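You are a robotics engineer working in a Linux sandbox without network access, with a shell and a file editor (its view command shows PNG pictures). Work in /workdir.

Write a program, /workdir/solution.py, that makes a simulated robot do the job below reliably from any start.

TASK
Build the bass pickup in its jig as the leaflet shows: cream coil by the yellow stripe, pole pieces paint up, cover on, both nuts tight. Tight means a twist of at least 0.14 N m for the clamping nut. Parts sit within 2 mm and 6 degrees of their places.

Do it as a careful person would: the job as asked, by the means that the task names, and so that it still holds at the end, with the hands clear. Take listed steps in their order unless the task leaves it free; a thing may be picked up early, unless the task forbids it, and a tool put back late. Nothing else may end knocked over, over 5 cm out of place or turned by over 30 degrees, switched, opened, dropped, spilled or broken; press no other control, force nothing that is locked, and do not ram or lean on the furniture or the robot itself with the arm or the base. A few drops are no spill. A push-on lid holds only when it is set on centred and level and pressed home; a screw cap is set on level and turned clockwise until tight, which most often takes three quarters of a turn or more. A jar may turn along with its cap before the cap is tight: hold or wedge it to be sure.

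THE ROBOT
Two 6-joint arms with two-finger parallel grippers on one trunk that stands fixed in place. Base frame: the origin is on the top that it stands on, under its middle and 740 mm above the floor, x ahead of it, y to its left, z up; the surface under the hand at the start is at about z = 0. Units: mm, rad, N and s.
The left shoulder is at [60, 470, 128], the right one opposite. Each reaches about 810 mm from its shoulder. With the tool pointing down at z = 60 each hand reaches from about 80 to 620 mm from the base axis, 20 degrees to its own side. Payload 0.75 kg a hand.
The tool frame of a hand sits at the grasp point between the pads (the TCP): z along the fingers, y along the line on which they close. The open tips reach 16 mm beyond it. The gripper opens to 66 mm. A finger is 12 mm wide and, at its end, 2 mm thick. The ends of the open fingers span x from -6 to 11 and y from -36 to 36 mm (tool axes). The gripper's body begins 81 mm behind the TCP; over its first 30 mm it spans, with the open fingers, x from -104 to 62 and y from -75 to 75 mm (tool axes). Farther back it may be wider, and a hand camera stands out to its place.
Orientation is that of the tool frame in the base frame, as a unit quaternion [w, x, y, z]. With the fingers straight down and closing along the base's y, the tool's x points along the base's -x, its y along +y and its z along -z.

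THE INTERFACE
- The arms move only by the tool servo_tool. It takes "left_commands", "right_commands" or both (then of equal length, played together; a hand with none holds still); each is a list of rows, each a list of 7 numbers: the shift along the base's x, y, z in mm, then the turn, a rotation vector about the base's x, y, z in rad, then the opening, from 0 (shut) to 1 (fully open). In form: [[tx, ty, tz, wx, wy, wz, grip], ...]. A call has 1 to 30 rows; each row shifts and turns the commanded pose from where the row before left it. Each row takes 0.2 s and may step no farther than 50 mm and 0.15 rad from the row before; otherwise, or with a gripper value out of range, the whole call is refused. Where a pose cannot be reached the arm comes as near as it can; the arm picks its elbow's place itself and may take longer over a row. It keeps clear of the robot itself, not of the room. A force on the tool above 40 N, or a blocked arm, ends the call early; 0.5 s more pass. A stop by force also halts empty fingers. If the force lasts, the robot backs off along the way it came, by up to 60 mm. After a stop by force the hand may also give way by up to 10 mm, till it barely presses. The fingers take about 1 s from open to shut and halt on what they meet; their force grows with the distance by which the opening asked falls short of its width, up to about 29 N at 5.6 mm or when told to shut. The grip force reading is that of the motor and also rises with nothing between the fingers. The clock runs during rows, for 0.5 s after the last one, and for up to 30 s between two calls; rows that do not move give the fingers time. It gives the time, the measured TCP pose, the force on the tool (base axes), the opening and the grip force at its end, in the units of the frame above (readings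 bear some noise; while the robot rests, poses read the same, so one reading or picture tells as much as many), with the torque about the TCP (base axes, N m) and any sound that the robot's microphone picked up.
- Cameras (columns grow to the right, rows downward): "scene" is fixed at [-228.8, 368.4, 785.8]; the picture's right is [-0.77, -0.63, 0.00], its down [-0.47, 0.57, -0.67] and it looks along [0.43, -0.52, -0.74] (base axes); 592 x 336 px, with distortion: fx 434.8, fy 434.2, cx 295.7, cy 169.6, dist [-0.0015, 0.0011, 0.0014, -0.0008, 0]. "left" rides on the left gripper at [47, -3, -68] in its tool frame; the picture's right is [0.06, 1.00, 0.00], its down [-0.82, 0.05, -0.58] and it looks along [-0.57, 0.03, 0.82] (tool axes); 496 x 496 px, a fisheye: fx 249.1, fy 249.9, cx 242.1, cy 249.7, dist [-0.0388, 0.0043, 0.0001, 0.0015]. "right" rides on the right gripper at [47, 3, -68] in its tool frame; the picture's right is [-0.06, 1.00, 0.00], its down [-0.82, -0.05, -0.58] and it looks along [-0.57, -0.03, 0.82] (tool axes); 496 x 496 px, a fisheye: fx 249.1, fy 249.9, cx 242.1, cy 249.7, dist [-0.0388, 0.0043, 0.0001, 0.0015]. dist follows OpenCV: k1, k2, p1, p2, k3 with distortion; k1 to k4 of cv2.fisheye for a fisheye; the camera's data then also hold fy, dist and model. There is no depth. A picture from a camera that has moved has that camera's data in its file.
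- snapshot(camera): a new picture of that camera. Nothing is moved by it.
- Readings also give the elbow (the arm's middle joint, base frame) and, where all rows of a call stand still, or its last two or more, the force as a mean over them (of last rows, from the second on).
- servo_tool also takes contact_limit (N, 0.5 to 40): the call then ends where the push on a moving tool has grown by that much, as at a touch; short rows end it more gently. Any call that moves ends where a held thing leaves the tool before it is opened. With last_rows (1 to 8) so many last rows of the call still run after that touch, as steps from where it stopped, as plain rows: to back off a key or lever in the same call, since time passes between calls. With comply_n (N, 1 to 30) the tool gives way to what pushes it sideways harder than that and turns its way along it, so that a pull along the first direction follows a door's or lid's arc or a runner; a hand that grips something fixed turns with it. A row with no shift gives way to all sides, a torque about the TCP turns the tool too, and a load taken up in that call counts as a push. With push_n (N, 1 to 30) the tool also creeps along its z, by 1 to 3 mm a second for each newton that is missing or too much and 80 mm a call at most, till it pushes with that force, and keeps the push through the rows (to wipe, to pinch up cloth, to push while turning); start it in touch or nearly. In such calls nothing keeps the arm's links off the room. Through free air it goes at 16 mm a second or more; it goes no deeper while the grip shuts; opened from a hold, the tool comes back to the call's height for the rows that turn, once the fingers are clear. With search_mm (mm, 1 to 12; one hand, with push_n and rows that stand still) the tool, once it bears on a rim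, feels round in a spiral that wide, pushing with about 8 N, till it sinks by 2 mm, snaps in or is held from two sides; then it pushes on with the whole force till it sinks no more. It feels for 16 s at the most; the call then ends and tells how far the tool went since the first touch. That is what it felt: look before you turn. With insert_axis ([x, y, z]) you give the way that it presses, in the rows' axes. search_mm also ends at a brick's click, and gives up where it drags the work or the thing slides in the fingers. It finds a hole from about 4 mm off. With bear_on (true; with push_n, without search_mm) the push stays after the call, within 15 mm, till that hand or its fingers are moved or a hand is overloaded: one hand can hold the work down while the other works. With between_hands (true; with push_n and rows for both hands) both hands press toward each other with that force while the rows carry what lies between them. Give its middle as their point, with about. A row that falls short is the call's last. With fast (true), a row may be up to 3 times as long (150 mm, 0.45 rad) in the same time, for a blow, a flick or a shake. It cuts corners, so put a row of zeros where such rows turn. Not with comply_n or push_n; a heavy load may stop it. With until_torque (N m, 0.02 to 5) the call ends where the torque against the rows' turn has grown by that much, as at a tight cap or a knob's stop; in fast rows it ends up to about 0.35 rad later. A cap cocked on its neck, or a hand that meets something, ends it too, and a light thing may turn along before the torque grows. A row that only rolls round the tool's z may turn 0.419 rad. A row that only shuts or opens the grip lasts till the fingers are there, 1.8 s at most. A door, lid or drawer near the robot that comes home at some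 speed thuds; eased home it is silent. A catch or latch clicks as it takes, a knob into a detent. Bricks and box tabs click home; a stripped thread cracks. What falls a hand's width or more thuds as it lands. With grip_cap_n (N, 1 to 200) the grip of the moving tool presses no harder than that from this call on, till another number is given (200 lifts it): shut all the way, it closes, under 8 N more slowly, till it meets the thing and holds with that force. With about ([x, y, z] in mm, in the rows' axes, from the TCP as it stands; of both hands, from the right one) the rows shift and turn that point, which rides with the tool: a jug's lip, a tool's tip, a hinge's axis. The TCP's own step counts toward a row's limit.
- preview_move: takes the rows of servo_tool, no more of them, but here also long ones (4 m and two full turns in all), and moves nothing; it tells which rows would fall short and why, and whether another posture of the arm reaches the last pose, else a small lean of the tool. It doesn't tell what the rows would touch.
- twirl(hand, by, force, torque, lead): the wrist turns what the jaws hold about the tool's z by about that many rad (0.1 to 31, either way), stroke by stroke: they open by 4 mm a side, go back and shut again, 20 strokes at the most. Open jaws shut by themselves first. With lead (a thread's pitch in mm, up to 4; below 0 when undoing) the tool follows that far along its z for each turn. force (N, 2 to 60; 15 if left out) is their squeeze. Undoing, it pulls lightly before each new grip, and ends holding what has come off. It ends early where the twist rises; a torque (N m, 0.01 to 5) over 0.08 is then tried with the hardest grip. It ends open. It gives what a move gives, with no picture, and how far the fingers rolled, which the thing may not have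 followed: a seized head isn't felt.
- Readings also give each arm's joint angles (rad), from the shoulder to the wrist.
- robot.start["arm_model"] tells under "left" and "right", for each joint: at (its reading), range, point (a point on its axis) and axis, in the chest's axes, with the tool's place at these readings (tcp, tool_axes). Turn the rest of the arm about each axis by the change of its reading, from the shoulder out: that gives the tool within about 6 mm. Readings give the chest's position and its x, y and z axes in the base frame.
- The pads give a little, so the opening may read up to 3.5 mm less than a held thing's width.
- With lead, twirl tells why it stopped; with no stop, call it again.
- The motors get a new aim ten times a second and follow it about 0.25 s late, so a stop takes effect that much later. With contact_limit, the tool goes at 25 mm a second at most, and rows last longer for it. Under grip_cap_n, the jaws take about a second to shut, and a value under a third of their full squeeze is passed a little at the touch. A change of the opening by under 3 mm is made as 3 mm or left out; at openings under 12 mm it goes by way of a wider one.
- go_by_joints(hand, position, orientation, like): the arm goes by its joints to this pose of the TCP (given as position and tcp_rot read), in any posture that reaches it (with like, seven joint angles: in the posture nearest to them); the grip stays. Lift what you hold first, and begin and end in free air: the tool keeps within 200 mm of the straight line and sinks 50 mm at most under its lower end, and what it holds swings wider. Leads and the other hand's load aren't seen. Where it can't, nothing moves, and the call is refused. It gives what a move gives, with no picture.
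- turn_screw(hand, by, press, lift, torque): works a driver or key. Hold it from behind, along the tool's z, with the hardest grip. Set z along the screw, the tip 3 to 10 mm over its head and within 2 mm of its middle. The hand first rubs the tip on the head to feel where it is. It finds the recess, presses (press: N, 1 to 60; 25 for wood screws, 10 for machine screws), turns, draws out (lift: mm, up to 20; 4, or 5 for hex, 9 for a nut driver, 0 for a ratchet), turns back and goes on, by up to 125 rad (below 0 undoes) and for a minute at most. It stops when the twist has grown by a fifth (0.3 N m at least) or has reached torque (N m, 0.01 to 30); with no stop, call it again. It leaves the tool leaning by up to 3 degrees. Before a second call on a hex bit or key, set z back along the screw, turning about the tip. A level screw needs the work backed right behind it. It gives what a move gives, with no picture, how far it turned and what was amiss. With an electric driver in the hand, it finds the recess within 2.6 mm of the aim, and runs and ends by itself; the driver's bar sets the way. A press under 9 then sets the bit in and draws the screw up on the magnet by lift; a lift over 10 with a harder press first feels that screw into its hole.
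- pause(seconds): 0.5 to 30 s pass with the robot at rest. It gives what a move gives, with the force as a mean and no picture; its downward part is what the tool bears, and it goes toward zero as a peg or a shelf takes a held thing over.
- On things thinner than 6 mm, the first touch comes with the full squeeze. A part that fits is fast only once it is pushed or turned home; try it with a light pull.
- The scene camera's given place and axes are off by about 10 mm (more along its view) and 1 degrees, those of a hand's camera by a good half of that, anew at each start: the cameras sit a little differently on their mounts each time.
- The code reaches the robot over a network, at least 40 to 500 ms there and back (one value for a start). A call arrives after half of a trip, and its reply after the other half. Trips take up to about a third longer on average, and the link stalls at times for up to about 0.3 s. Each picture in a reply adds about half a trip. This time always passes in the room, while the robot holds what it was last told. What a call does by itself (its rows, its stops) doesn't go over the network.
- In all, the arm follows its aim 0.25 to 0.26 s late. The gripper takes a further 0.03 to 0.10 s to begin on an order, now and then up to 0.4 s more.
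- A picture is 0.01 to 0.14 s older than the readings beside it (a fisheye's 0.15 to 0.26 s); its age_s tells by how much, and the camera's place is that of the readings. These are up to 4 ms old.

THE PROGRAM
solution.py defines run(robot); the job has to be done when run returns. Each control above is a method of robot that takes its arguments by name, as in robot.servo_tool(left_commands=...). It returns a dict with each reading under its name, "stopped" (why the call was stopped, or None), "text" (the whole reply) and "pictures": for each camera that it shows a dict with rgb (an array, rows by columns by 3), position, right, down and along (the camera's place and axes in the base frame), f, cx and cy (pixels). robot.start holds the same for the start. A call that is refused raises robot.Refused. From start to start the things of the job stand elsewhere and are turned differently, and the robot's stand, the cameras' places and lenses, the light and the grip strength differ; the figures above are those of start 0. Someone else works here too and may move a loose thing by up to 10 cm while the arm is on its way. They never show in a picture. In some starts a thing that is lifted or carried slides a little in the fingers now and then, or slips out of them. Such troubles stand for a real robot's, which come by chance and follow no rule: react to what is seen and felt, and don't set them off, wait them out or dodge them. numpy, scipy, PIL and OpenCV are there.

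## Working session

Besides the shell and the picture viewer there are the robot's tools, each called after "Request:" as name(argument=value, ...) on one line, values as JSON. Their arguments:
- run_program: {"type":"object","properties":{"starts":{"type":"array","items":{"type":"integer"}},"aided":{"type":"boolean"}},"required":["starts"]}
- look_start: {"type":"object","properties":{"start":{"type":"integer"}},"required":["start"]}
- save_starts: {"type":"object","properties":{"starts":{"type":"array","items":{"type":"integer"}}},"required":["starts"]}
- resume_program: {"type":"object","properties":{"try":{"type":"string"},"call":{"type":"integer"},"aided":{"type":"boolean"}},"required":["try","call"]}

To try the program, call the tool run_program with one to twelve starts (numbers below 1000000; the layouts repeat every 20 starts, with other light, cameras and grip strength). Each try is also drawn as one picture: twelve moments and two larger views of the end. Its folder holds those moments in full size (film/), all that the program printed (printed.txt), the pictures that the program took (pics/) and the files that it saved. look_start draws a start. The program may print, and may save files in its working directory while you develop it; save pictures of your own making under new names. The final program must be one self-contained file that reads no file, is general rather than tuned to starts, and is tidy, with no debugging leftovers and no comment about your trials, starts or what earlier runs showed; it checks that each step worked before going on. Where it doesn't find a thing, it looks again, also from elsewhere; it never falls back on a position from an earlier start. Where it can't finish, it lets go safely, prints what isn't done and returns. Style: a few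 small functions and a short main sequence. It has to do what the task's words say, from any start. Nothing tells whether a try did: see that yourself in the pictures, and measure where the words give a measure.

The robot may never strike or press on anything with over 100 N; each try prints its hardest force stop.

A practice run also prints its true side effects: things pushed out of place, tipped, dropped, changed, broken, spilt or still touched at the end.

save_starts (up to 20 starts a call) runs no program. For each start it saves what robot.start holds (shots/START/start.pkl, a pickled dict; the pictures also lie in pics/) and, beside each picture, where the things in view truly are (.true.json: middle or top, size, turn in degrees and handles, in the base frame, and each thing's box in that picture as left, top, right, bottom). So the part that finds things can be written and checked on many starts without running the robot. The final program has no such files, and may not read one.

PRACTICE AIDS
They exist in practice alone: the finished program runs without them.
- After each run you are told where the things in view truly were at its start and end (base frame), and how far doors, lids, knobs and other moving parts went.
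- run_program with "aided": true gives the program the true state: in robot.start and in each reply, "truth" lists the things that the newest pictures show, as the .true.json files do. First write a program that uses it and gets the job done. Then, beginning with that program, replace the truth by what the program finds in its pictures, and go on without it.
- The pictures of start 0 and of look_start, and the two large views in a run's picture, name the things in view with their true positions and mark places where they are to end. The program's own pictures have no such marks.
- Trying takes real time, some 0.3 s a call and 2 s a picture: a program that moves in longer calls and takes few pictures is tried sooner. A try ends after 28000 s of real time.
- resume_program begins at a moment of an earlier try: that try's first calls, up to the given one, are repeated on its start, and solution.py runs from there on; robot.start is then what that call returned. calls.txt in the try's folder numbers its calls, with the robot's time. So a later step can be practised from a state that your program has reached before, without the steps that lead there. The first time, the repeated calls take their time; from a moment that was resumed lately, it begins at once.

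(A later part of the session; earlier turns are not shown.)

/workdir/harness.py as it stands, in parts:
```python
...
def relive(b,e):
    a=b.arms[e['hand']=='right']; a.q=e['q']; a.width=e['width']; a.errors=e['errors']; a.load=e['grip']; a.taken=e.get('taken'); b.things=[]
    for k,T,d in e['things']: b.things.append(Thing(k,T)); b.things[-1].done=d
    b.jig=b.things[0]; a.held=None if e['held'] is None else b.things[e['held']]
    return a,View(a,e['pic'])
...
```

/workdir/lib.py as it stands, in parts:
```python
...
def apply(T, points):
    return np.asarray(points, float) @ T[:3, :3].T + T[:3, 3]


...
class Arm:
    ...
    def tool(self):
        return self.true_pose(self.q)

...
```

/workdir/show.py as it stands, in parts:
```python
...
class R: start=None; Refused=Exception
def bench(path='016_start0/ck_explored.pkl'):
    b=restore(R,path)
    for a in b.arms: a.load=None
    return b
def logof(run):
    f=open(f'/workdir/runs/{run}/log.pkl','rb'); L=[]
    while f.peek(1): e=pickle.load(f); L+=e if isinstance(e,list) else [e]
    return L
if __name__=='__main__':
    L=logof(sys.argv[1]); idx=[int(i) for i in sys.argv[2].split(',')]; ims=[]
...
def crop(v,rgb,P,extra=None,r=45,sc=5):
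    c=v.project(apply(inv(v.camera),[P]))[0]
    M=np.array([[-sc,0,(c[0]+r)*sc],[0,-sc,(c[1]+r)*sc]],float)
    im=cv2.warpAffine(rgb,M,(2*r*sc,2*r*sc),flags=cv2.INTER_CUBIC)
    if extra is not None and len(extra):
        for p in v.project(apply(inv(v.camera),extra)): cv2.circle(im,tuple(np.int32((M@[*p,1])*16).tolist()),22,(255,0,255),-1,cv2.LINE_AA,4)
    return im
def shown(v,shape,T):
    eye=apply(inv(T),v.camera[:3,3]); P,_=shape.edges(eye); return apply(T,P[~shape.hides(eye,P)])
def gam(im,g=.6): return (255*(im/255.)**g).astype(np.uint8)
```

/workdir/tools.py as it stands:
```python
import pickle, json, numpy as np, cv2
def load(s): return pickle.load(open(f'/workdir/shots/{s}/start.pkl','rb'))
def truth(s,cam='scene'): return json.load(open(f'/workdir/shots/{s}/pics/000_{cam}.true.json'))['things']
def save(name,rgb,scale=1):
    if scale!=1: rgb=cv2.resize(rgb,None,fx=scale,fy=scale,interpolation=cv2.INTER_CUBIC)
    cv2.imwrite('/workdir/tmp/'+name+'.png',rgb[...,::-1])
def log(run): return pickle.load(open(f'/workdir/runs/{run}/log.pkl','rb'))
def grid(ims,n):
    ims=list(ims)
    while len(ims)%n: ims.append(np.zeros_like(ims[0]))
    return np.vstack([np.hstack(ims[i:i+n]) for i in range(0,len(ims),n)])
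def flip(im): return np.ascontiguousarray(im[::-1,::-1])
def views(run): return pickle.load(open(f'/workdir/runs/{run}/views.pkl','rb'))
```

Request:
run_program(starts=[5,9,10,11,13,14,15,19,17,21,22,40])

```text
start 5: the program ran to its end; ended at 1864 s after 906 calls; force stops 0; side effects: none; picture: runs/049_start5/film.png
truly, at the start (base frame, mm): pickup baseplate middle [133.0, 185.0, 18.0], turned -90.0 degrees; pickup coil middle [205.0, 159.0, 6.0], turned -94.0 degrees; pole piece middle [17.0, -177.0, 10.0], turned -53.0 degrees; pole piece middle [122.0, -300.0, 14.0], turned -90.0 degrees; pole piece middle [143.0, -191.0, 10.0], turned 70.0 degrees; pole piece middle [-31.0, -200.0, 10.0], turned -80.0 degrees; pickup coil middle [149.0, 324.0, 6.0], turned -25.0 degrees; pole piece middle [43.0, -129.0, 10.0], turned 0.0 degrees; pole piece middle [61.0, -239.0, 10.0], turned 71.0 degrees; pole piece middle [43.0, -93.0, 10.0], turned 171.0 degrees; pole piece middle [203.0, -241.0, 10.0], turned 143.0 degrees; pickup cover middle [323.0, 186.0, 10.0], turned -121.0 degrees; clamping nut middle [233.0, -141.0, 11.0], turned 89.0 degrees; clamping nut middle [219.0, -199.0, 11.0], turned 130.0 degrees; leaflet middle [421.0, -170.0, 133.0], turned -81.0 degrees
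truly, at the end (base frame, mm): pickup baseplate middle [162.0, -50.0, 32.0], turned -90.0 degrees; pickup coil middle [146.0, -50.0, 36.0], turned -90.0 degrees; pole piece middle [146.0, -41.0, 40.0], turned -49.0 degrees; pole piece middle [146.0, -22.0, 40.0], turned -75.0 degrees; pole piece middle [146.0, -79.0, 40.0], turned 71.0 degrees; pole piece middle [146.0, -60.0, 40.0], turned -65.0 degrees; pickup coil middle [179.0, -50.0, 36.0], turned 90.0 degrees; pole piece middle [179.0, -41.0, 40.0], turned 75.0 degrees; pole piece middle [179.0, -60.0, 40.0], turned 103.0 degrees; pole piece middle [179.0, -22.0, 40.0], turned -56.0 degrees; pole piece middle [179.0, -79.0, 40.0], turned 155.0 degrees; pickup cover middle [163.0, -51.0, 40.0], turned -90.0 degrees; clamping nut middle [163.0, -113.0, 48.0], turned -93.0 degrees; clamping nut middle [163.0, 13.0, 48.0], turned -136.0 degrees; leaflet middle [421.0, -170.0, 133.0], turned -81.0 degrees
T cream 114 the coil is no longer where it was

start 9: the program ran to its end; ended at 2161 s after 1263 calls; force stops 0; side effects: none; picture: runs/049_start9/film.png
truly, at the start (base frame, mm): pickup baseplate middle [133.0, 235.0, 18.0], turned -90.0 degrees; pickup coil middle [80.0, 51.0, 6.0], turned 82.0 degrees; pole piece middle [154.0, -190.0, 14.0], turned -166.0 degrees; pole piece middle [97.0, -223.0, 10.0], turned -22.0 degrees; pole piece middle [-32.0, -101.0, 10.0], turned -162.0 degrees; pole piece middle [154.0, -280.0, 14.0], turned -90.0 degrees; pickup coil middle [178.0, 349.0, 6.0], turned -5.0 degrees; pole piece middle [133.0, -104.0, 10.0], turned 35.0 degrees; pole piece middle [23.0, -165.0, 10.0], turned 82.0 degrees; pole piece middle [207.0, -146.0, 10.0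], turned 40.0 degrees; pole piece middle [41.0, -216.0, 10.0], turned -20.0 degrees; pickup cover middle [304.0, 224.0, 10.0], turned 95.0 degrees; clamping nut middle [266.0, -142.0, 11.0], turned -102.0 degrees; clamping nut middle [369.0, -278.0, 11.0], turned 75.0 degrees; leaflet middle [475.0, -20.0, 133.0], turned -94.0 degrees
truly, at the end (base frame, mm): pickup baseplate middle [163.0, 1.0, 32.0], turned -90.0 degrees; pole piece middle [179.0, -28.0, 40.0], turned 44.0 degrees; pickup cover middle [163.0, -1.0, 40.0], turned 89.0 degrees; clamping nut middle [163.0, 63.0, 48.0], turned -55.0 degrees; clamping nut middle [163.0, -63.0, 49.0], turned -126.0 degrees
  [837] row 3 (left hand): the held thing left the tool; the commanded pose i
T nut 845 the nut is not on its stud
T nut 886 the nut is not on its stud
T nut 933 the nut is not on its stud
T nut 974 the nut is not on its stud
T nut 1063 the nut is not on its stud
T nut 1158 the nut is not on its stud
Stopped because the nut is not on its stud. Not done: tighten nut, tighten nut

start 10: the program ran to its end; ended at 2549 s after 1283 calls; force stops 1, the hardest at 40 N; side effects: none; picture: runs/049_start10/film.png
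truly, at the start (base frame, mm): pickup baseplate middle [133.0, 185.0, 18.0], turned -90.0 degrees; pickup coil middle [206.0, 109.0, 6.0], turned -131.0 degrees; pole piece middle [36.0, -207.0, 10.0], turned -116.0 degrees; pole piece middle [191.0, -404.0, 10.0], turned 70.0 degrees; pole piece middle [9.0, -289.0, 10.0], turned -138.0 degrees; pickup coil middle [175.0, 325.0, 6.0], turned -117.0 degrees; pole piece middle [47.0, -270.0, 10.0], turned 28.0 degrees; pole piece middle [236.0, -296.0, 10.0], turned -121.0 degrees; pole piece middle [63.0, -62.0, 10.0], turned -147.0 degrees; pole piece middle [183.0, -289.0, 10.0], turned 154.0 degrees; pickup cover middle [348.0, 212.0, 10.0], turned 59.0 degrees; clamping nut middle [261.0, -224.0, 11.0], turned -135.0 degrees; clamping nut middle [254.0, -345.0, 11.0], turned 103.0 degrees; leaflet middle [406.0, -102.0, 133.0], turned -89.0 degrees
truly, at the end (base frame, mm): pickup baseplate middle [163.0, -50.0, 32.0], turned -90.0 degrees; pole piece middle [147.0, -79.0, 40.0], turned -115.0 degrees; pole piece middle [147.0, -22.0, 40.0], turned 145.0 degrees; pole piece middle [147.0, -60.0, 40.0], turned 102.0 degrees; pole piece middle [147.0, -41.0, 40.0], turned -153.0 degrees; pole piece middle [180.0, -41.0, 40.0], turned 57.0 degrees; pole piece middle [180.0, -79.0, 40.0], turned -166.0 degrees; pole piece middle [180.0, -22.0, 40.0], turned 4.0 degrees; pole piece middle [180.0, -60.0, 40.0], turned -109.0 degrees; pickup cover middle [164.0, -50.0, 40.0], turned 90.0 degrees; clamping nut middle [163.0, -113.0, 49.0], turned 52.0 degrees; clamping nut middle [289.0, -197.0, 10.0], turned 15.0 degrees
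T nut 503 the fingers missed the nut
T nut 717 the nut is no longer where it was
T nut 797 the nut is no longer where it was
T nut 849 the nut is no longer where it was
T nut 929 the nut is no longer where it was
T nut 1049 the nut is no longer where it was
T nut 1179 the nut is no longer where it was
  [1278] row 5 (right hand): the force on the tool passed its limit at 40 N (t
Stopped because the arm met something. Not done: b2 nut, tighten nut, tighten nut

start 11: the program ran to its end; ended at 1717 s after 901 calls; force stops 0; side effects: none; picture: runs/049_start11/film.png
truly, at the start (base frame, mm): pickup baseplate middle [283.0, 235.0, 18.0], turned -90.0 degrees; pickup coil middle [441.0, 13.0, 6.0], turned -69.0 degrees; pole piece middle [197.0, -69.0, 10.0], turned 88.0 degrees; pole piece middle [125.0, -156.0, 10.0], turned -173.0 degrees; pole piece middle [329.0, -255.0, 10.0], turned -59.0 degrees; pole piece middle [362.0, -376.0, 10.0], turned 98.0 degrees; pickup coil middle [371.0, 249.0, 6.0], turned 139.0 degrees; pole piece middle [180.0, -234.0, 10.0], turned 0.0 degrees; pole piece middle [218.0, -371.0, 10.0], turned 95.0 degrees; pole piece middle [315.0, -160.0, 10.0], turned 151.0 degrees; pole piece middle [355.0, -190.0, 10.0], turned 139.0 degrees; pickup cover middle [467.0, 153.0, 10.0], turned -86.0 degrees; clamping nut middle [434.0, -138.0, 11.0], turned -4.0 degrees; clamping nut middle [383.0, -241.0, 11.0], turned -95.0 degrees; leaflet middle [641.0, 48.0, 133.0], turned -87.0 degrees
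truly, at the end (base frame, mm): pickup baseplate middle [313.0, 1.0, 32.0], turned -90.0 degrees; pickup coil middle [297.0, 0.0, 36.0], turned -90.0 degrees; pole piece middle [297.0, -10.0, 40.0], turned -45.0 degrees; pole piece middle [297.0, 9.0, 40.0], turned 75.0 degrees; pole piece middle [297.0, 28.0, 40.0], turned -165.0 degrees; pole piece middle [297.0, -29.0, 40.0], turned 75.0 degrees; pickup coil middle [330.0, 0.0, 36.0], turned 90.0 degrees; pole piece middle [330.0, -10.0, 40.0], turned -135.0 degrees; pole piece middle [329.0, 9.0, 40.0], turned -15.0 degrees; pole piece middle [329.0, 28.0, 40.0], turned -15.0 degrees; pole piece middle [330.0, -29.0, 40.0], turned 45.0 degrees; pickup cover middle [313.0, -1.0, 40.0], turned -90.0 degrees; clamping nut middle [313.0, 63.0, 48.0], turned 78.0 degrees; clamping nut middle [313.0, -63.0, 48.0], turned -19.0 degrees

start 13: the program ran to its end; ended at 2677 s after 1488 calls; force stops 0; side effects: none; picture: runs/049_start13/film.png
truly, at the start (base frame, mm): pickup baseplate middle [183.0, 235.0, 18.0], turned -90.0 degrees; pickup coil middle [390.0, 66.0, 6.0], turned 93.0 degrees; pole piece middle [6.0, -75.0, 10.0], turned -115.0 degrees; pole piece middle [139.0, -332.0, 10.0], turned 70.0 degrees; pole piece middle [126.0, -151.0, 10.0], turned 142.0 degrees; pole piece middle [263.0, -301.0, 10.0], turned -73.0 degrees; pickup coil middle [280.0, 338.0, 6.0], turned -108.0 degrees; pole piece middle [-2.0, -248.0, 10.0], turned 15.0 degrees; pole piece middle [234.0, -422.0, 10.0], turned -104.0 degrees; pole piece middle [204.0, -190.0, 14.0], turned -90.0 degrees; pole piece middle [31.0, -183.0, 10.0], turned -94.0 degrees; pickup cover middle [358.0, 225.0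, 10.0], turned -86.0 degrees; clamping nut middle [231.0, -155.0, 11.0], turned -161.0 degrees; clamping nut middle [381.0, -170.0, 11.0], turned 134.0 degrees; leaflet middle [553.0, -35.0, 133.0], turned -95.0 degrees
truly, at the end (base frame, mm): pickup baseplate middle [213.0, -1.0, 32.0], turned -90.0 degrees; pole piece middle [196.0, -10.0, 40.0], turned -169.0 degrees; pole piece middle [196.0, -29.0, 40.0], turned -58.0 degrees; pole piece middle [229.0, 9.0, 40.0], turned 45.0 degrees; pole piece middle [229.0, 28.0, 40.0], turned 152.0 degrees; pole piece middle [229.0, -29.0, 40.0], turned -119.0 degrees; pole piece middle [229.0, -10.0, 40.0], turned -48.0 degrees; pickup cover middle [213.0, -1.0, 40.0], turned -90.0 degrees; clamping nut middle [262.0, 279.0, 10.0], turned -90.0 degrees; clamping nut middle [213.0, -63.0, 49.0], turned 55.0 degrees
T blue 228 the pole would not go into its seat
T nut 587 the nut is not on its stud
T nut 636 the fingers did not get down round the nut
T nut 899 the nut is no longer where it was
T nut 971 the nut is no longer where it was
T nut 1046 the nut is no longer where it was
T nut 1122 the nut is no longer where it was
T nut 1246 the nut is no longer where it was
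T nut 1364 the nut is no longer where it was
Stopped because the nut is no longer where it was. Not done: b2 nut, tighten nut, tighten nut

start 14: the program ran to its end; ended at 1684 s after 905 calls; force stops 0; side effects: none; picture: runs/049_start14/film.png
truly, at the start (base frame, mm): pickup baseplate middle [183.0, 285.0, 18.0], turned -90.0 degrees; pickup coil middle [302.0, 229.0, 6.0], turned 87.0 degrees; pole piece middle [143.0, -134.0, 10.0], turned -109.0 degrees; pole piece middle [70.0, -115.0, 10.0], turned -47.0 degrees; pole piece middle [71.0, 6.0, 10.0], turned 42.0 degrees; pole piece middle [204.0, -230.0, 14.0], turned -90.0 degrees; pickup coil middle [327.0, 424.0, 6.0], turned 15.0 degrees; pole piece middle [15.0, -79.0, 10.0], turned 154.0 degrees; pole piece middle [251.0, -277.0, 10.0], turned 167.0 degrees; pole piece middle [242.0, -76.0, 10.0], turned 123.0 degrees; pole piece middle [263.0, -140.0, 10.0], turned 147.0 degrees; pickup cover middle [439.0, 315.0, 10.0], turned -8.0 degrees; clamping nut middle [369.0, -69.0, 11.0], turned 95.0 degrees; clamping nut middle [311.0, -83.0, 11.0], turned 128.0 degrees; leaflet middle [522.0, -17.0, 133.0], turned -88.0 degrees
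truly, at the end (base frame, mm): pickup baseplate middle [213.0, 50.0, 32.0], turned -90.0 degrees; pickup coil middle [197.0, 51.0, 36.0], turned 90.0 degrees; pole piece middle [197.0, 60.0, 40.0], turned -18.0 degrees; pole piece middle [197.0, 41.0, 40.0], turned -2.0 degrees; pole piece middle [197.0, 79.0, 40.0], turned -48.0 degrees; pole piece middle [197.0, 22.0, 40.0], turned -151.0 degrees; pickup coil middle [230.0, 51.0, 36.0], turned -90.0 degrees; pole piece middle [230.0, 79.0, 40.0], turned 125.0 degrees; pole piece middle [230.0, 22.0, 40.0], turned 76.0 degrees; pole piece middle [230.0, 60.0, 40.0], turned 4.0 degrees; pole piece middle [230.0, 41.0, 40.0], turned -165.0 degrees; pickup cover middle [213.0, 50.0, 40.0], turned -90.0 degrees; clamping nut middle [213.0, 113.0, 48.0], turned 80.0 degrees; clamping nut middle [213.0, -13.0, 48.0], turned 158.0 degrees

start 15: the program ran to its end; ended at 2004 s after 958 calls; force stops 0; side effects: none; picture: runs/049_start15/film.png
truly, at the start (base frame, mm): pickup baseplate middle [133.0, 235.0, 18.0], turned -90.0 degrees; pickup coil middle [325.0, 18.0, 6.0], turned -156.0 degrees; pole piece middle [180.0, -239.0, 10.0], turned -40.0 degrees; pole piece middle [106.0, -132.0, 10.0], turned -35.0 degrees; pole piece middle [73.0, -97.0, 10.0], turned 93.0 degrees; pole piece middle [154.0, -280.0, 14.0], turned -90.0 degrees; pickup coil middle [224.0, 252.0, 6.0], turned 65.0 degrees; pole piece middle [-18.0, -213.0, 10.0], turned 29.0 degrees; pole piece middle [202.0, -365.0, 10.0], turned -145.0 degrees; pole piece middle [96.0, -238.0, 10.0], turned 146.0 degrees; pole piece middle [47.0, -283.0, 10.0], turned 171.0 degrees; pickup cover middle [321.0, 248.0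, 10.0], turned -70.0 degrees; clamping nut middle [295.0, -65.0, 11.0], turned 29.0 degrees; clamping nut middle [293.0, -212.0, 11.0], turned 169.0 degrees; leaflet middle [516.0, -78.0, 133.0], turned -88.0 degrees
truly, at the end (base frame, mm): pickup baseplate middle [163.0, 1.0, 32.0], turned -90.0 degrees; pickup coil middle [147.0, 0.0, 36.0], turned -90.0 degrees; pole piece middle [146.0, -9.0, 40.0], turned -15.0 degrees; pole piece middle [147.0, -28.0, 40.0], turned -45.0 degrees; pole piece middle [146.0, 10.0, 40.0], turned -105.0 degrees; pole piece middle [147.0, 29.0, 40.0], turned -45.0 degrees; pickup coil middle [180.0, 0.0, 36.0], turned 90.0 degrees; pole piece middle [180.0, -9.0, 40.0], turned 45.0 degrees; pole piece middle [180.0, 29.0, 40.0], turned 105.0 degrees; pole piece middle [180.0, -28.0, 40.0], turned 135.0 degrees; pole piece middle [180.0, 10.0, 40.0], turned 15.0 degrees; pickup cover middle [163.0, -1.0, 40.0], turned -90.0 degrees; clamping nut middle [163.0, 63.0, 48.0], turned -144.0 degrees; clamping nut middle [163.0, -63.0, 48.0], turned 179.0 degrees; leaflet middle [516.0, -78.0, 133.0], turned -88.0 degrees
T red 395 no red part is in sight and in reach

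start 19: the program ran to its end; ended at 2036 s after 995 calls; force stops 0; side effects: none; picture: runs/049_start19/film.png
truly, at the start (base frame, mm): pickup baseplate middle [283.0, 235.0, 18.0], turned -90.0 degrees; pickup coil middle [322.0, 141.0, 6.0], turned -175.0 degrees; pole piece middle [118.0, -61.0, 10.0], turned -114.0 degrees; pole piece middle [245.0, -282.0, 10.0], turned 17.0 degrees; pole piece middle [304.0, -220.0, 14.0], turned -90.0 degrees; pole piece middle [430.0, -214.0, 10.0], turned 26.0 degrees; pickup coil middle [418.0, 361.0, 6.0], turned 31.0 degrees; pole piece middle [245.0, -195.0, 10.0], turned -114.0 degrees; pole piece middle [133.0, -331.0, 10.0], turned -139.0 degrees; pole piece middle [147.0, -67.0, 10.0], turned 22.0 degrees; pole piece middle [247.0, -235.0, 10.0], turned 49.0 degrees; pickup cover middle [474.0, 260.0, 10.0], turned -17.0 degrees; clamping nut middle [407.0, -107.0, 11.0], turned -57.0 degrees; clamping nut middle [292.0, -394.0, 11.0], turned -78.0 degrees; leaflet middle [624.0, -78.0, 133.0], turned -100.0 degrees
truly, at the end (base frame, mm): pickup baseplate middle [313.0, -1.0, 32.0], turned -90.0 degrees; pole piece middle [296.0, -10.0, 40.0], turned 139.0 degrees; pole piece middle [296.0, 28.0, 40.0], turned 123.0 degrees; pole piece middle [296.0, 9.0, 40.0], turned 165.0 degrees; pole piece middle [296.0, -29.0, 40.0], turned -48.0 degrees; pole piece middle [329.0, -10.0, 40.0], turned -11.0 degrees; pole piece middle [329.0, 9.0, 40.0], turned 86.0 degrees; pole piece middle [329.0, -29.0, 40.0], turned -75.0 degrees; pole piece middle [329.0, 28.0, 40.0], turned 137.0 degrees; pickup cover middle [312.0, 0.0, 40.0], turned -90.0 degrees; clamping nut middle [313.0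, -63.0, 49.0], turned 86.0 degrees; clamping nut middle [272.0, -312.0, 15.0], turned -147.0 degrees
  [503] row 14 (right hand): the held thing left the tool; the commanded pose
T nut 504 the arm met something on its way
T nut 694 no nut part is in sight and in reach
T nut 721 no nut part is in sight and in reach
T nut 747 no nut part is in sight and in reach
T nut 775 no nut part is in sight and in reach
T nut 847 no nut part is in sight and in reach
T nut 920 no nut part is in sight and in reach
Stopped because no nut part is in sight and in reach. Not done: b2 nut, tighten nut, tighten nut

start 17: the program ran to its end; ended at 1049 s after 523 calls; force stops 0; side effects: none; picture: runs/049_start17/film.png
truly, at the start (base frame, mm): pickup baseplate middle [233.0, 185.0, 18.0], turned -90.0 degrees; pickup coil middle [318.0, 106.0, 6.0], turned -90.0 degrees; pole piece middle [159.0, -153.0, 10.0], turned 87.0 degrees; pole piece middle [84.0, -276.0, 10.0], turned -96.0 degrees; pole piece middle [185.0, -67.0, 10.0], turned -26.0 degrees; pole piece middle [167.0, -343.0, 10.0], turned -109.0 degrees; pickup coil middle [173.0, 350.0, 6.0], turned -43.0 degrees; pole piece middle [138.0, -217.0, 10.0], turned -44.0 degrees; pole piece middle [222.0, -330.0, 14.0], turned -90.0 degrees; pole piece middle [201.0, -173.0, 10.0], turned -146.0 degrees; pole piece middle [43.0, -207.0, 10.0], turned 61.0 degrees; pickup cover middle [411.0, 109.0, 10.0], turned 92.0 degrees; clamping nut middle [292.0, -167.0, 11.0], turned 29.0 degrees; clamping nut middle [354.0, -315.0, 11.0], turned 74.0 degrees; leaflet middle [595.0, -57.0, 133.0], turned -97.0 degrees
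truly, at the end (base frame, mm): pickup baseplate middle [224.0, 133.0, 18.0], turned -92.0 degrees; pickup coil middle [318.0, 106.0, 6.0], turned -90.0 degrees; pole piece middle [159.0, -153.0, 10.0], turned 87.0 degrees; pole piece middle [84.0, -276.0, 10.0], turned -96.0 degrees; pole piece middle [185.0, -67.0, 10.0], turned -26.0 degrees; pole piece middle [167.0, -343.0, 10.0], turned -109.0 degrees; pickup coil middle [173.0, 350.0, 6.0], turned -43.0 degrees; pole piece middle [138.0, -217.0, 10.0], turned -44.0 degrees; pole piece middle [222.0, -330.0, 14.0], turned -90.0 degrees; pole piece middle [201.0, -173.0, 10.0], turned -146.0 degrees; pole piece middle [43.0, -207.0, 10.0], turned 61.0 degrees; pickup cover middle [411.0, 109.0, 10.0], turned 92.0 degrees; clamping nut middle [292.0, -167.0, 11.0], turned 29.0 degrees; clamping nut middle [354.0, -315.0, 11.0], turned 74.0 degrees
  [93] row 6 (left hand): the held thing left the tool; the commanded pose i
T plate 94 the arm met something on its way
T plate 162 no plate part is in sight and in reach
T plate 231 no plate part is in sight and in reach
T plate 305 the plate is no longer where it was
T plate 377 the plate is no longer where it was
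T plate 451 the plate is no longer where it was
Stopped because no plate part is in sight and in reach. Not done: b2 plate, b2 cream, b2 black, b2 blue, b2 blue, b2 blue, b2 blue, b2 red, b2 red, b2 red, b2 red, b2 cover, b2 nut, b2 nut, tighten nut, tighten nut

start 21: the program ran to its end; ended at 3151 s after 1344 calls; force stops 0; side effects: none; picture: runs/049_start21/film.png
truly, at the start (base frame, mm): pickup baseplate middle [233.0, 185.0, 18.0], turned -90.0 degrees; pickup coil middle [315.0, 151.0, 6.0], turned 119.0 degrees; pole piece middle [125.0, -104.0, 10.0], turned -19.0 degrees; pole piece middle [76.0, -249.0, 10.0], turned 90.0 degrees; pole piece middle [109.0, -248.0, 10.0], turned 130.0 degrees; pole piece middle [254.0, -330.0, 14.0], turned -90.0 degrees; pickup coil middle [252.0, 338.0, 6.0], turned 152.0 degrees; pole piece middle [82.0, -173.0, 10.0], turned 87.0 degrees; pole piece middle [222.0, -330.0, 14.0], turned -90.0 degrees; pole piece middle [416.0, -167.0, 10.0], turned -14.0 degrees; pole piece middle [172.0, -212.0, 10.0], turned 78.0 degrees; pickup cover middle [402.0, 151.0, 10.0], turned -81.0 degrees; clamping nut middle [381.0, -65.0, 11.0], turned 66.0 degrees; clamping nut middle [314.0, -234.0, 11.0], turned -64.0 degrees; leaflet middle [590.0, 4.0, 133.0], turned -97.0 degrees
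truly, at the end (base frame, mm): pickup baseplate middle [263.0, -50.0, 32.0], turned 90.0 degrees; pole piece middle [247.0, -60.0, 40.0], turned 22.0 degrees; pole piece middle [246.0, -22.0, 40.0], turned 118.0 degrees; pole piece middle [246.0, -79.0, 40.0], turned 109.0 degrees; pole piece middle [246.0, -41.0, 40.0], turned -15.0 degrees; pole piece middle [279.0, -60.0, 40.0], turned 135.0 degrees; pole piece middle [280.0, -22.0, 40.0], turned -36.0 degrees; pole piece middle [280.0, -41.0, 40.0], turned -15.0 degrees; pole piece middle [279.0, -79.0, 40.0], turned 67.0 degrees; pickup cover middle [263.0, -51.0, 40.0], turned -90.0 degrees; clamping nut middle [263.0, -113.0, 48.0], turned 39.0 degrees; clamping nut middle [263.0, 13.0, 48.0], turned -54.0 degrees
T cream 125 the coil is no longer where it was
  [522] row 7 (right hand): the held thing left the tool; the commanded pose 
T nut 523 the arm met something on its way
T nut 570 the nut is no longer where it was
T nut 636 the nut is no longer where it was
T nut 705 the nut is no longer where it was
T nut 821 the fingers missed the nut

start 22: the program ran to its end; ended at 1999 s after 1025 calls; force stops 0; side effects: none; picture: runs/049_start22/film.png
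truly, at the start (base frame, mm): pickup baseplate middle [133.0, 235.0, 18.0], turned -90.0 degrees; pickup coil middle [199.0, 164.0, 6.0], turned 75.0 degrees; pole piece middle [52.0, -145.0, 10.0], turned 166.0 degrees; pole piece middle [64.0, -103.0, 10.0], turned -132.0 degrees; pole piece middle [190.0, -291.0, 10.0], turned 159.0 degrees; pickup coil middle [371.0, 310.0, 6.0], turned -79.0 degrees; pole piece middle [101.0, -330.0, 10.0], turned -108.0 degrees; pole piece middle [277.0, -50.0, 10.0], turned 15.0 degrees; pickup cover middle [293.0, 170.0, 10.0], turned -63.0 degrees; clamping nut middle [337.0, -83.0, 11.0], turned 99.0 degrees; clamping nut middle [364.0, -287.0, 11.0], turned -49.0 degrees; leaflet middle [487.0, 4.0, 133.0], turned -87.0 degrees
truly, at the end (base frame, mm): pickup baseplate middle [163.0, 0.0, 32.0], turned -90.0 degrees; pickup coil middle [147.0, 0.0, 36.0], turned 90.0 degrees; pole piece middle [147.0, 28.0, 40.0], turned -90.0 degrees; pole piece middle [147.0, -29.0, 40.0], turned -177.0 degrees; pole piece middle [147.0, 9.0, 40.0], turned 15.0 degrees; pole piece middle [147.0, -10.0, 40.0], turned -136.0 degrees; pickup coil middle [180.0, 0.0, 36.0], turned 90.0 degrees; pole piece middle [180.0, 9.0, 40.0], turned 78.0 degrees; pole piece middle [180.0, 28.0, 40.0], turned 85.0 degrees; pole piece middle [180.0, -29.0, 40.0], turned 31.0 degrees; pole piece middle [180.0, -10.0, 40.0], turned -117.0 degrees; pickup cover middle [163.0, -1.0, 40.0], turned -90.0 degrees; clamping nut middle [163.0, 63.0, 48.0], turned 123.0 degrees; clamping nut middle [163.0, -63.0, 48.0], turned -90.0 degrees
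  [509] row 5 (right hand): the held thing left the tool; the commanded pose 
T nut 510 the arm met something on its way

start 40: the program ran to its end; ended at 1888 s after 911 calls; force stops 0; side effects: none; picture: runs/049_start40/film.png
truly, at the start (base frame, mm): pickup baseplate middle [233.0, 185.0, 18.0], turned -90.0 degrees; pickup coil middle [416.0, 22.0, 6.0], turned 140.0 degrees; pole piece middle [73.0, -230.0, 10.0], turned -43.0 degrees; pole piece middle [144.0, -315.0, 10.0], turned 14.0 degrees; pole piece middle [153.0, -176.0, 10.0], turned 116.0 degrees; pole piece middle [191.0, -347.0, 10.0], turned -127.0 degrees; pickup coil middle [317.0, 140.0, 6.0], turned 90.0 degrees; pole piece middle [173.0, -229.0, 10.0], turned 5.0 degrees; pole piece middle [222.0, -330.0, 14.0], turned -90.0 degrees; pole piece middle [205.0, -193.0, 10.0], turned 113.0 degrees; pole piece middle [114.0, -221.0, 10.0], turned 143.0 degrees; pickup cover middle [426.0, 152.0, 10.0], turned -117.0 degrees; clamping nut middle [379.0, -98.0, 11.0], turned -174.0 degrees; clamping nut middle [330.0, -231.0, 11.0], turned 122.0 degrees; leaflet middle [602.0, -106.0, 133.0], turned -90.0 degrees
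truly, at the end (base frame, mm): pickup baseplate middle [263.0, -50.0, 32.0], turned -90.0 degrees; pole piece middle [246.0, -60.0, 40.0], turned 3.0 degrees; pole piece middle [246.0, -22.0, 40.0], turned -169.0 degrees; pole piece middle [247.0, -79.0, 40.0], turned 102.0 degrees; pole piece middle [246.0, -41.0, 40.0], turned -35.0 degrees; pickup coil middle [280.0, -50.0, 36.0], turned -90.0 degrees; pole piece middle [280.0, -60.0, 40.0], turned 75.0 degrees; pole piece middle [280.0, -22.0, 40.0], turned -59.0 degrees; pole piece middle [280.0, -79.0, 40.0], turned 109.0 degrees; pole piece middle [280.0, -41.0, 40.0], turned -169.0 degrees; pickup cover middle [263.0, -51.0, 40.0], turned -90.0 degrees; clamping nut middle [263.0, 13.0, 48.0], turned 94.0 degrees; clamping nut middle [263.0, -113.0, 48.0], turned 129.0 degrees
```

```bash
cd /workdir; awk '/FETCH nut/{f=1} f' runs/049_start9/log.txt | grep -v "^STOP.*torque" | cut -c1-140 | sed -n '22,125p'
```

```text
  stroke 27.0 [156.83 -64.76  69.24] 0.09 21.4 False [-1.5, -3.4, 7.7]
[101] seated nut 0.86 48 [-0.7  0.5 -0.2 -0.  -0.1 -0. ]
   off [0.7  0.56 0.26] jig 0.61 88 0.77
checkpoint s12 call 611
[102] [103] [104] [105] STOCK nut~[259,-141,11]
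FETCH nut left 27.3 [ 259.4  -141.43   11.18] [ 0.19  0.98 -0.  ] to [210. 160.   0.] lean 45
[106] track nut 0.81 56 [-0.7  1.  -2.4  1.8  0.  -0. ]
[107] track nut 0.75 46 [-0.6 -0.1  1.4  0.3  0.1 -0. ]
[108] load nut 0.87 26 [ 0.1  0.   0.2 -0.  -0.   0. ]
  lower -0.7 [ 1.22 -0.8   1.99]
  lower -1.5 [ 1.03 -1.37  2.09]
FETCH nut left 0.1 [211.24 158.25  15.  ] [0. 0. 1.] to [156.07  62.56  38.  ] lean 0
[109] track nut 0.98 54 [-1.8 -0.7  0.2 -0.   0.  -0. ]
[110] track nut 0.89 49 [ 0.2  0.5  0.6 -0.   0.   0. ]
[111] load nut 0.90 27 [ 0.3  0.   0.4 -0.   0.3 -0. ]
jig  0.84 145 [-0.1 -0.1 -0.3  0.  -0.  -0.1]
[112] load nut 0.87 26 [ 0.3 -0.   0.3 -0.   0.4 -0. ]
jig  0.85 131 [ 0.3 -0.1 -0.7  0.  -0.  -0. ]
  lined up 5 [-0.46 -0.14] 4.01
  dip [-0.67  0.23 -3.08] [-1.5  4.2  2.2]
  lower -1.6 [0.7  0.08 0.77]
  lower -2.5 [0.7  0.08 0.58]
  stroke 5.4 [156.21  62.62  70.82] 0.07 21.4 False [-1.4, 6.8, 1.7]
  stroke 10.8 [156.74  62.09  71.08] 0.06 21.4 False [-2.1, 3.9, 5.6]
  stroke 16.2 [156.11  62.6   71.41] 0.0 21.4 False [-2.1, 5.1, 7.5]
  stroke 21.6 [155.9   62.81  68.94] 0.05 21.4 False [-1.4, 4.6, 4.0]
  stroke 27.0 [156.52  62.1   68.64] 0.04 21.4 False [-2.9, 9.6, -0.2]
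[113] seated nut 0.87 48 [-0.1 -0.4  0.7  0.  -0.  -0. ]
   off [0.15 0.39 0.7 ] jig 0.66 77 0.89
checkpoint s13 call 753
  stroke 5.4 [156.45  62.3   69.38] -0.01 21.4 False [-1.5, 2.7, 5.6]
  stroke 10.8 [156.84  61.99  68.33] 0.09 21.4 False [0.6, 0.2, 0.3]
  stroke 10.8 [156.49  61.76  70.25] 0.06 21.4 True [1.4, -6.2, -10.8]
     0.11 [ 0.08 -0.08  0.23] 21.8
     0.14 [ 0.29 -0.34  0.63] 21.8
     0.13 [ 0.35 -0.09  1.31] 21.8
     0.15 [ 0.25 -0.41  1.77] 21.8
     0.16 [ 0.11 -0.91  1.93] 21.8
     0.15 [-0.08 -1.03  2.08] 21.8
     0.11 [-0.27 -1.2   2.04] 21.8
     0.17 [-0.87 -1.19  2.57] 22.4
  nip [0.   0.11 0.14 0.13 0.15 0.16 0.15 0.11 0.17] [155.79  61.84  73.87] 22.4
     -0.08 [-7.61 -1.14  0.74] 16.7
  nip [ 0.   -0.08] [146.67  60.15  73.54] 16.7
  stroke 0.1 [156.6   62.1   68.93] -0.02 21.4 True [-1.5, 2.5, 3.5]
     0.17 [-0.04 -0.22  1.02] 21.8
     0.12 [-0.65 -1.3   2.05] 22.1
STOP left [155.11  58.38  79.09] stopped in row 3 (left hand): the held thing left the tool; the commanded pose is now the measured one
  nip [0.   0.17 0.12] [154.77  58.3   79.07] 0.0
TROUBLE the nut is not on its stud
checkpoint t845 call 845
[114] [115] [116] [117] STOCK 
  stroke 0.0 [156.2   60.8   71.56] 0.04 21.4 True [0.1, -0.4, 5.1]
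     0.15 [-0.04 -0.87  1.19] 22.1
     0.12 [-1.01 -2.34  1.93] 22.4
     0.02 [-3.76 -5.43  3.24] 19.7
  nip [0.   0.15 0.12 0.02] [152.86  57.08  73.7 ] 19.7
TROUBLE the nut is not on its stud
checkpoint t886 call 886
[118] [119] [120] [121] STOCK 
  stroke 0.0 [156.65  61.95  71.21] 0.05 21.8 True [-2.2, 6.0, -4.4]
     0.16 [-0.11 -0.3   0.5 ] 22.1
     0.1 [-0.66 -1.48  1.74] 22.8
     0.02 [-2.73 -3.58  3.06] 21.4
  nip [0.   0.16 0.1  0.02] [153.83  58.67  73.72] 21.4
TROUBLE the nut is not on its stud
checkpoint t933 call 933
[122] [123] [124] [125] STOCK 
  stroke 0.1 [156.59  61.85  70.86] 0.14 21.8 True [0.4, -1.3, 1.6]
     0.17 [ 0.01 -0.64 -0.27] 22.1
     0.09 [-0.78 -1.55  0.77] 22.4
     -0.04 [-2.49 -2.99  2.18] 21.8
  nip [ 0.    0.17  0.09 -0.04] [153.92  58.69  71.84] 21.8
TROUBLE the nut is not on its stud
checkpoint t974 call 974
[126] [127] [128] [129] STOCK 
[130] [131] [132] [133] [134] [135] [136] [137] [138] [139] [140] [141] [142] [143] STOCK 
  stroke 0.0 [156.68  62.95  70.8 ] 0.11 21.4 True [0.9, -3.8, 0.3]
     0.25 [-0.12 -0.4   0.28] 22.1
     0.17 [-0.36 -1.48  1.07] 22.4
     0.02 [-2.3  -3.07  2.22] 21.8
  nip [0.   0.25 0.17 0.02] [154.22  58.96  72.74] 21.8
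TROUBLE the nut is not on its stud
checkpoint t1063 call 1063
[144] [145] [146] [147] STOCK 
[148] [149] [150] [151] [152] [153] [154] [155] [156] [157] [158] [159] [160] [161] STOCK 
  stroke 0.0 [156.66  62.22  70.13] 0.12 21.4 True [0.2, -1.9, 4.6]
     0.17 [-0.24 -0.36  0.64] 22.1
     0.13 [-0.84 -1.75  1.98] 22.8
     0.03 [-3.11 -4.23  2.92] 20.7
  nip [0.   0.17 0.13 0.03] [153.64  58.39  73.82] 20.7
TROUBLE the nut is not on its stud
checkpoint t1158 call 1158
[162] [163] [164] [165] STOCK 
[166] [167] [168] [169] [170] [171] [172] [173] [174] [175] [176] [177] [178] [179] STOCK 
  stroke 0.0 [156.81  62.62  70.72] 0.09 21.4 True [-0.6, 3.9, -12.2]
     0.19 [-0.07 -0.35  0.61] 22.1
     0.17 [-0.78 -1.65  1.95] 22.4
     0.01 [-3.43 -4.68  2.78] 20.1
  nip [0.   0.19 0.17 0.01] [153.39  57.64  73.7 ] 20.1
TROUBLE the nut is not on its stud
```

```bash
cd /workdir && for s in 10 13 19 21; do echo == $s; awk '/FETCH nut/{f=1} f' runs/049_start$s/log.txt | grep "FETCH\|TROUBLE\|STOCK\|track\|load" | cut -c1-150 | head -32; done
```

```text
== 10
FETCH nut right 49.4 [ 268.03 -224.87   11.02] [ 0.72  0.69 -0.  ] to [ 242.5  -307.01   11.  ] lean 20
[86] track nut 0.61 52 [-0.1 -1.3  1.1 -1.9 -0.  -0. ]
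[87] track nut 0.64 54 [-0.8 -0.5 -0.9  0.8 -0.2  0. ]
[88] load nut 0.58 31 [-0.6  0.   0.1 -0.   0.6 -0. ]
[89] [90] [91] [92] STOCK nut[257,-309,15]
FETCH nut right 0.2 [ 256.77 -308.57   14.99] [-0. -0.  1.] to [ 168.99 -114.36   38.  ] lean 0
[93] track nut 0.46 26 [ 3.2 -2.6 -0.1  0.  -0.  -0. ]
[94] track nut 0.42 25 [-2.3 -1.3 -0.1  0.  -0.   0. ]
TROUBLE the fingers missed the nut
[95] [96] [97] [98] STOCK nut~[250,-320,11] nut~[260,-284,11]
[102] [103] [104] [105] STOCK nut~[260,-284,11] nut~[251,-320,11]
FETCH nut right 21.0 [ 250.94 -320.14   11.06] [ 0.5  -0.86 -0.  ] to [ 250. -200.    0.] lean 45
[106] track nut 0.60 47 [-0.2  1.4  0.2 -1.   0.   0. ]
[107] track nut 0.68 52 [-0.2  0.1  0.9  0.4  0.1 -0. ]
[108] load nut 0.79 33 [-1.1 -0.   0.2  0.  -0.1  0. ]
FETCH nut right 0.2 [ 250.1 -200.6   15. ] [0. 0. 1.] to [ 168.99 -114.36   38.  ] lean 0
[109] track nut 0.88 49 [ 2.   0.2  0.3 -0.   0.   0. ]
[110] track nut 0.81 48 [-0.1 -0.4  0.4 -0.   0.  -0. ]
[111] load nut 0.90 28 [-0.4 -0.   0.1  0.   0.3  0. ]
[112] load nut 0.90 28 [-0.5 -0.   0.2  0.   0.3 -0. ]
[114] [115] [116] [117] STOCK nut~[262,-284,11]
FETCH nut right 25.9 [ 262.01 -284.05   11.02] [ 0.51 -0.86  0.  ] to [ 250. -280.    0.] lean 45
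[118] track nut 0.58 45 [ 0.1 -2.4 -4.  -6.5 -0.  -0. ]
[119] track nut 0.59 45 [-0.2  0.5  0.1  1.1 -0.1  0. ]
[120] load nut 0.36 16 [ 0.3  0.  -0.1 -0.  -0.1  0. ]
FETCH nut right 0.3 [ 249.36 -280.03   15.  ] [0. 0. 1.] to [168.88  11.64  38.  ] lean 0
[121] track nut 0.29 16 [-5.1 -4.4 -0.  -0.  -0.   0. ]
TROUBLE the nut is no longer where it was
[122] [123] [124] [125] STOCK nut~[250,-289,11]
[129] [130] [131] [132] STOCK nut~[250,-290,11]
FETCH nut right 20.8 [ 250.23 -289.91   10.9 ] [ 0.25 -0.97  0.  ] to [ 250. -280.    0.] lean 45
[133] track nut 0.62 48 [ 0.1  1.  -4.5 -1.7  0.  -0. ]
== 13
FETCH nut right 22.4 [ 225.69 -152.65   11.33] [0.95 0.32 0.  ] to [ 210. -280.    0.] lean 45
[106] track nut 0.72 47 [-0.5  1.6 -1.4  1.3 -0.1 -0. ]
[107] track nut 0.78 43 [-0.6 -0.1  0.9 -0.5 -0.1  0. ]
[108] load nut 0.61 20 [ 0.1 -0.   0.1  0.  -0.1  0. ]
FETCH nut right 0.1 [ 209.59 -278.02   15.  ] [0. 0. 1.] to [206.46 -61.39  38.  ] lean 0
[109] track nut 0.48 28 [ 0.5 -2.3  0.   0.  -0.   0. ]
[110] track nut 0.43 26 [ 2.3 -1.1  0.   0.   0.   0. ]
[111] load nut 0.32 9 [-0.8 -0.  -0.  -0.   0.1  0. ]
[112] load nut 0.41 12 [-0.8 -0.  -0.   0.   0.2  0. ]
TROUBLE the nut is not on its stud
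[113] [114] [115] [116] STOCK nut~[374,-166,11] nut~[158,-143,11]
[120] [121] [122] [123] STOCK nut~[374,-166,11] nut~[159,-144,11]
FETCH nut right 40.7 [ 159.38 -144.46   10.99] [0.51 0.86 0.  ] to [ 237.01 -232.5    11.  ] lean 0
[124] track nut 0.60 51 [ 0.1  2.6 -2.2  5.4  0.   0. ]
[125] track nut 0.58 49 [-0.1 -0.   0.1 -0.1 -0.  -0. ]
TROUBLE the fingers did not get down round the nut
[126] [127] [128] [129] STOCK nut~[374,-166,11] nut~[159,-144,11]
[133] [134] [135] [136] STOCK nut~[159,-144,11] nut~[376,-167,11]
FETCH nut right 41.3 [ 375.81 -166.78   11.06] [ 0.72 -0.7  -0.  ] to [ 362.5  -227.01   11.  ] lean 45
[137] track nut 0.77 65 [-0.9 -0.2  0.1  1.7 -0.2 -0. ]
[138] track nut 0.73 61 [-0.6 -0.1 -1.1 -0.5 -0.1  0. ]
[139] load nut 0.64 43 [-0.7  0.  -0.2 -0.   0.9 -0. ]
[140] [141] [142] [143] STOCK nut~[159,-144,11] nut~[372,-240,11]
FETCH nut right 20.5 [ 371.56 -240.39   11.09] [ 0.49 -0.87  0.  ] to [ 330. -200.    0.] lean 45
[144] track nut 0.59 46 [-0.2  0.2 -1.  -1.   0.  -0. ]
[145] track nut 0.62 48 [-0.1  0.8 -0.6  0.5 -0.1  0. ]
[146] load nut 0.61 27 [-1.5 -0.   1.  -0.   0.2  0. ]
FETCH nut right 0.1 [ 331.07 -198.88   15.  ] [0. 0. 1.] to [206.46 -61.39  38.  ] lean 0
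[147] track nut 0.73 43 [-0.8  2.1  0.2 -0.   0.   0. ]
[148] track nut 0.65 39 [ 0.2 -0.3  0.3 -0.   0.  -0. ]
[149] load nut 0.56 18 [0.3 0.  0.1 0.  0.3 0. ]
[150] load nut 0.62 20 [ 0.2 -0.   0.1  0.   0.4  0. ]
== 19
FETCH nut right 24.9 [ 289.63 -392.65   11.2 ] [-0.2   0.98 -0.  ] to [ 370. -320.    0.] lean 45
[90] track nut 0.63 43 [-0.9 -1.   0.3  0.4 -0.  -0. ]
[91] track nut 0.80 45 [-0.6  0.   1.1  0.6 -0.1 -0. ]
TROUBLE the arm met something on its way
[92] [93] [94] [95] STOCK nut~[408,-106,11] nut~[271,-311,11]
[99] [100] [101] [102] STOCK nut~[271,-311,11] nut~[407,-106,11]
FETCH nut right 41.4 [ 406.64 -106.44   11.  ] [-0.54  0.84 -0.  ] to [222.99 -72.5   11.  ] lean 0
[103] track nut 0.78 59 [-0.4 -0.1  0.6 -0.6 -0.  -0. ]
[104] track nut 0.76 56 [-0.3 -0.1  0.3 -0.1 -0.  -0. ]
[105] load nut 0.68 27 [-0.3  0.   0.4 -0.   0.1 -0. ]
[106] [107] [108] [109] STOCK nut~[271,-311,11] nut~[211,-80,11]
FETCH nut right 20.6 [210.86 -80.23  11.17] [-0.83 -0.56 -0.  ] to [210. -80.   0.] lean 45
[110] track nut 0.77 60 [-0.1 -0.6 -1.8  3.8  0.   0. ]
[111] track nut 0.58 45 [-0.2 -0.2  0.1  0.2 -0.  -0. ]
[112] load nut 0.60 25 [-2.6  0.   0.5 -0.  -0.2  0. ]
FETCH nut right 0.1 [209.68 -77.76  15.  ] [0. 0. 1.] to [312.56 -62.72  38.  ] lean 0
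[113] track nut 0.62 34 [-0.1 -0.9  0.1  0.   0.   0. ]
[114] track nut 0.60 35 [-0.3  0.5  0.2  0.  -0.  -0. ]
[115] load nut 0.57 17 [-0.3 -0.   0.   0.   0.7  0. ]
[116] load nut 0.53 16 [-0.4 -0.   0.  -0.   0.7  0. ]
TROUBLE no nut part is in sight and in reach
[118] [119] [120] [121] STOCK nut~[271,-311,11]
TROUBLE no nut part is in sight and in reach
[125] [126] [127] [128] STOCK nut~[271,-311,11]
TROUBLE no nut part is in sight and in reach
[132] [133] [134] [135] STOCK nut~[271,-311,11]
TROUBLE no nut part is in sight and in reach
[139] [140] [141] [142] STOCK nut~[271,-311,11]
[143] [144] [145] [146] [147] [148] [149] [150] [151] [152] [153] [154] [155] [156] STOCK nut~[273,-312,11]
TROUBLE no nut part is in sight and in reach
[160] [161] [162] [163] STOCK nut~[273,-312,11]
[164] [165] [166] [167] [168] [169] [170] [171] [172] [173] [174] [175] [176] [177] STOCK nut~[274,-312,11]
== 21
FETCH nut right 30.4 [388.55 -69.94  11.18] [-0.41 -0.91  0.  ] to [ 370. -280.    0.] lean 45
[99] track nut 0.84 56 [-0.7 -1.7 -0.1 -0.4 -0.1  0. ]
[100] track nut 0.91 53 [-0.2  1.   0.1  1.7  0.2 -0. ]
TROUBLE the arm met something on its way
[101] [102] [103] [104] STOCK nut~[320,-237,11] nut~[375,-81,11]
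[108] [109] [110] [111] STOCK nut~[320,-237,11] nut~[375,-80,11]
FETCH nut right 22.6 [374.87 -80.36  10.95] [ 0.18 -0.98  0.  ] to [ 370. -280.    0.] lean 45
[112] track nut 0.40 27 [-0.4  0.8 -2.4  4.9 -0.1  0. ]
[113] track nut 0.38 22 [-0.2 -1.1 -0.8 -2.2 -0.  -0. ]
TROUBLE the nut is no longer where it was
[114] [115] [116] [117] STOCK nut~[320,-237,11] nut~[376,-79,11]
[121] [122] [123] [124] STOCK nut~[320,-237,11] nut~[375,-81,11]
FETCH nut right 32.6 [374.83 -80.56  10.94] [ 0.18 -0.98  0.  ] to [ 370. -280.    0.] lean 45
[125] track nut 0.46 31 [-0.7  1.3 -2.5  5.4 -0.2  0. ]
[126] track nut 0.50 29 [-0.8  0.6  0.4  1.6 -0.2  0. ]
[127] load nut 0.73 24 [-1.3  0.   0.2 -0.  -0.4 -0. ]
FETCH nut right 0.0 [ 370.21 -279.65   15.  ] [0. 0. 1.] to [ 269.95 -116.24   38.  ] lean 0
[128] track nut 0.36 20 [-1.  -3.9 -0.  -0.   0.   0. ]
TROUBLE the nut is no longer where it was
[129] [130] [131] [132] STOCK nut~[319,-237,11] nut~[377,-284,11]
[136] [137] [138] [139] STOCK nut~[319,-237,11] nut~[377,-286,11]
FETCH nut right 20.4 [ 377.21 -285.67   11.04] [ 0.94 -0.34  0.  ] to [ 410. -320.    0.] lean 45
[140] track nut 0.44 34 [-0.2  3.9 -0.2  8.4  0.   0. ]
[141] track nut 0.55 42 [-0.   0.4  0.2  1.8 -0.   0. ]
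[142] load nut 0.33 14 [ 1.7 -0.   0.2  0.   0.1  0. ]
FETCH nut right 0.0 [ 412.22 -318.76   15.  ] [0. 0. 1.] to [ 269.95 -116.24   38.  ] lean 0
[143] track nut 0.25 14 [ 0.8 -1.2  0.   0.   0.  -0. ]
TROUBLE the nut is no longer where it was
[144] [145] [146] [147] STOCK nut~[319,-238,11] nut~[407,-329,11]
[148] [149] [150] [151] [152] [153] [154] [155] [156] [157] [158] [159] [160] [161] STOCK nut~[320,-238,11] nut~[408,-329,11]
[165] [166] [167] [168] STOCK nut~[320,-238,11] nut~[408,-330,11]
FETCH nut right 20.5 [ 407.67 -329.76   11.07] [-0.54 -0.84  0.  ] to [ 330. -320.    0.] lean 45
```

```bash
cd /workdir && cat > nutpics.py <<'EOF'
from show import *
import sys
def sheet(items,cols=5,r=70,sc=2):
    ims=[]
    for run,idx in items:
        L=logof(run); b=bench(run+'/ck_explored.pkl')
        for i in idx:
            e=L[i]; a,v=relive(b,e); P=apply(v.tool,[3,0,16])
            if a.held is not None: a.held.pose=v.tool@a.load; th=a.held
            else: th=min([t for t in b.things if t.name in ROUND and not t.done],key=lambda t:np.linalg.norm(t.middle-P))
            im=crop(v,gam(e['pic']['rgb'],.75),th.middle,shown(v,th.shape,th.pose)[::2],r=r,sc=sc).copy()
            cv2.putText(im,f"{run[4:]} {i}",(4,16),0,.5,(255,255,0),1,cv2.LINE_AA); ims.append(im)
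    save('s',grid(ims,cols))
if __name__=='__main__':
    sheet([('049_start10',[88,93,119,120,121]),('049_start13',[107,108,109,110,111]),('049_start21',[126,127,128,142,143])],r=75)
EOF
python nutpics.py
```

```text
(no output)
```

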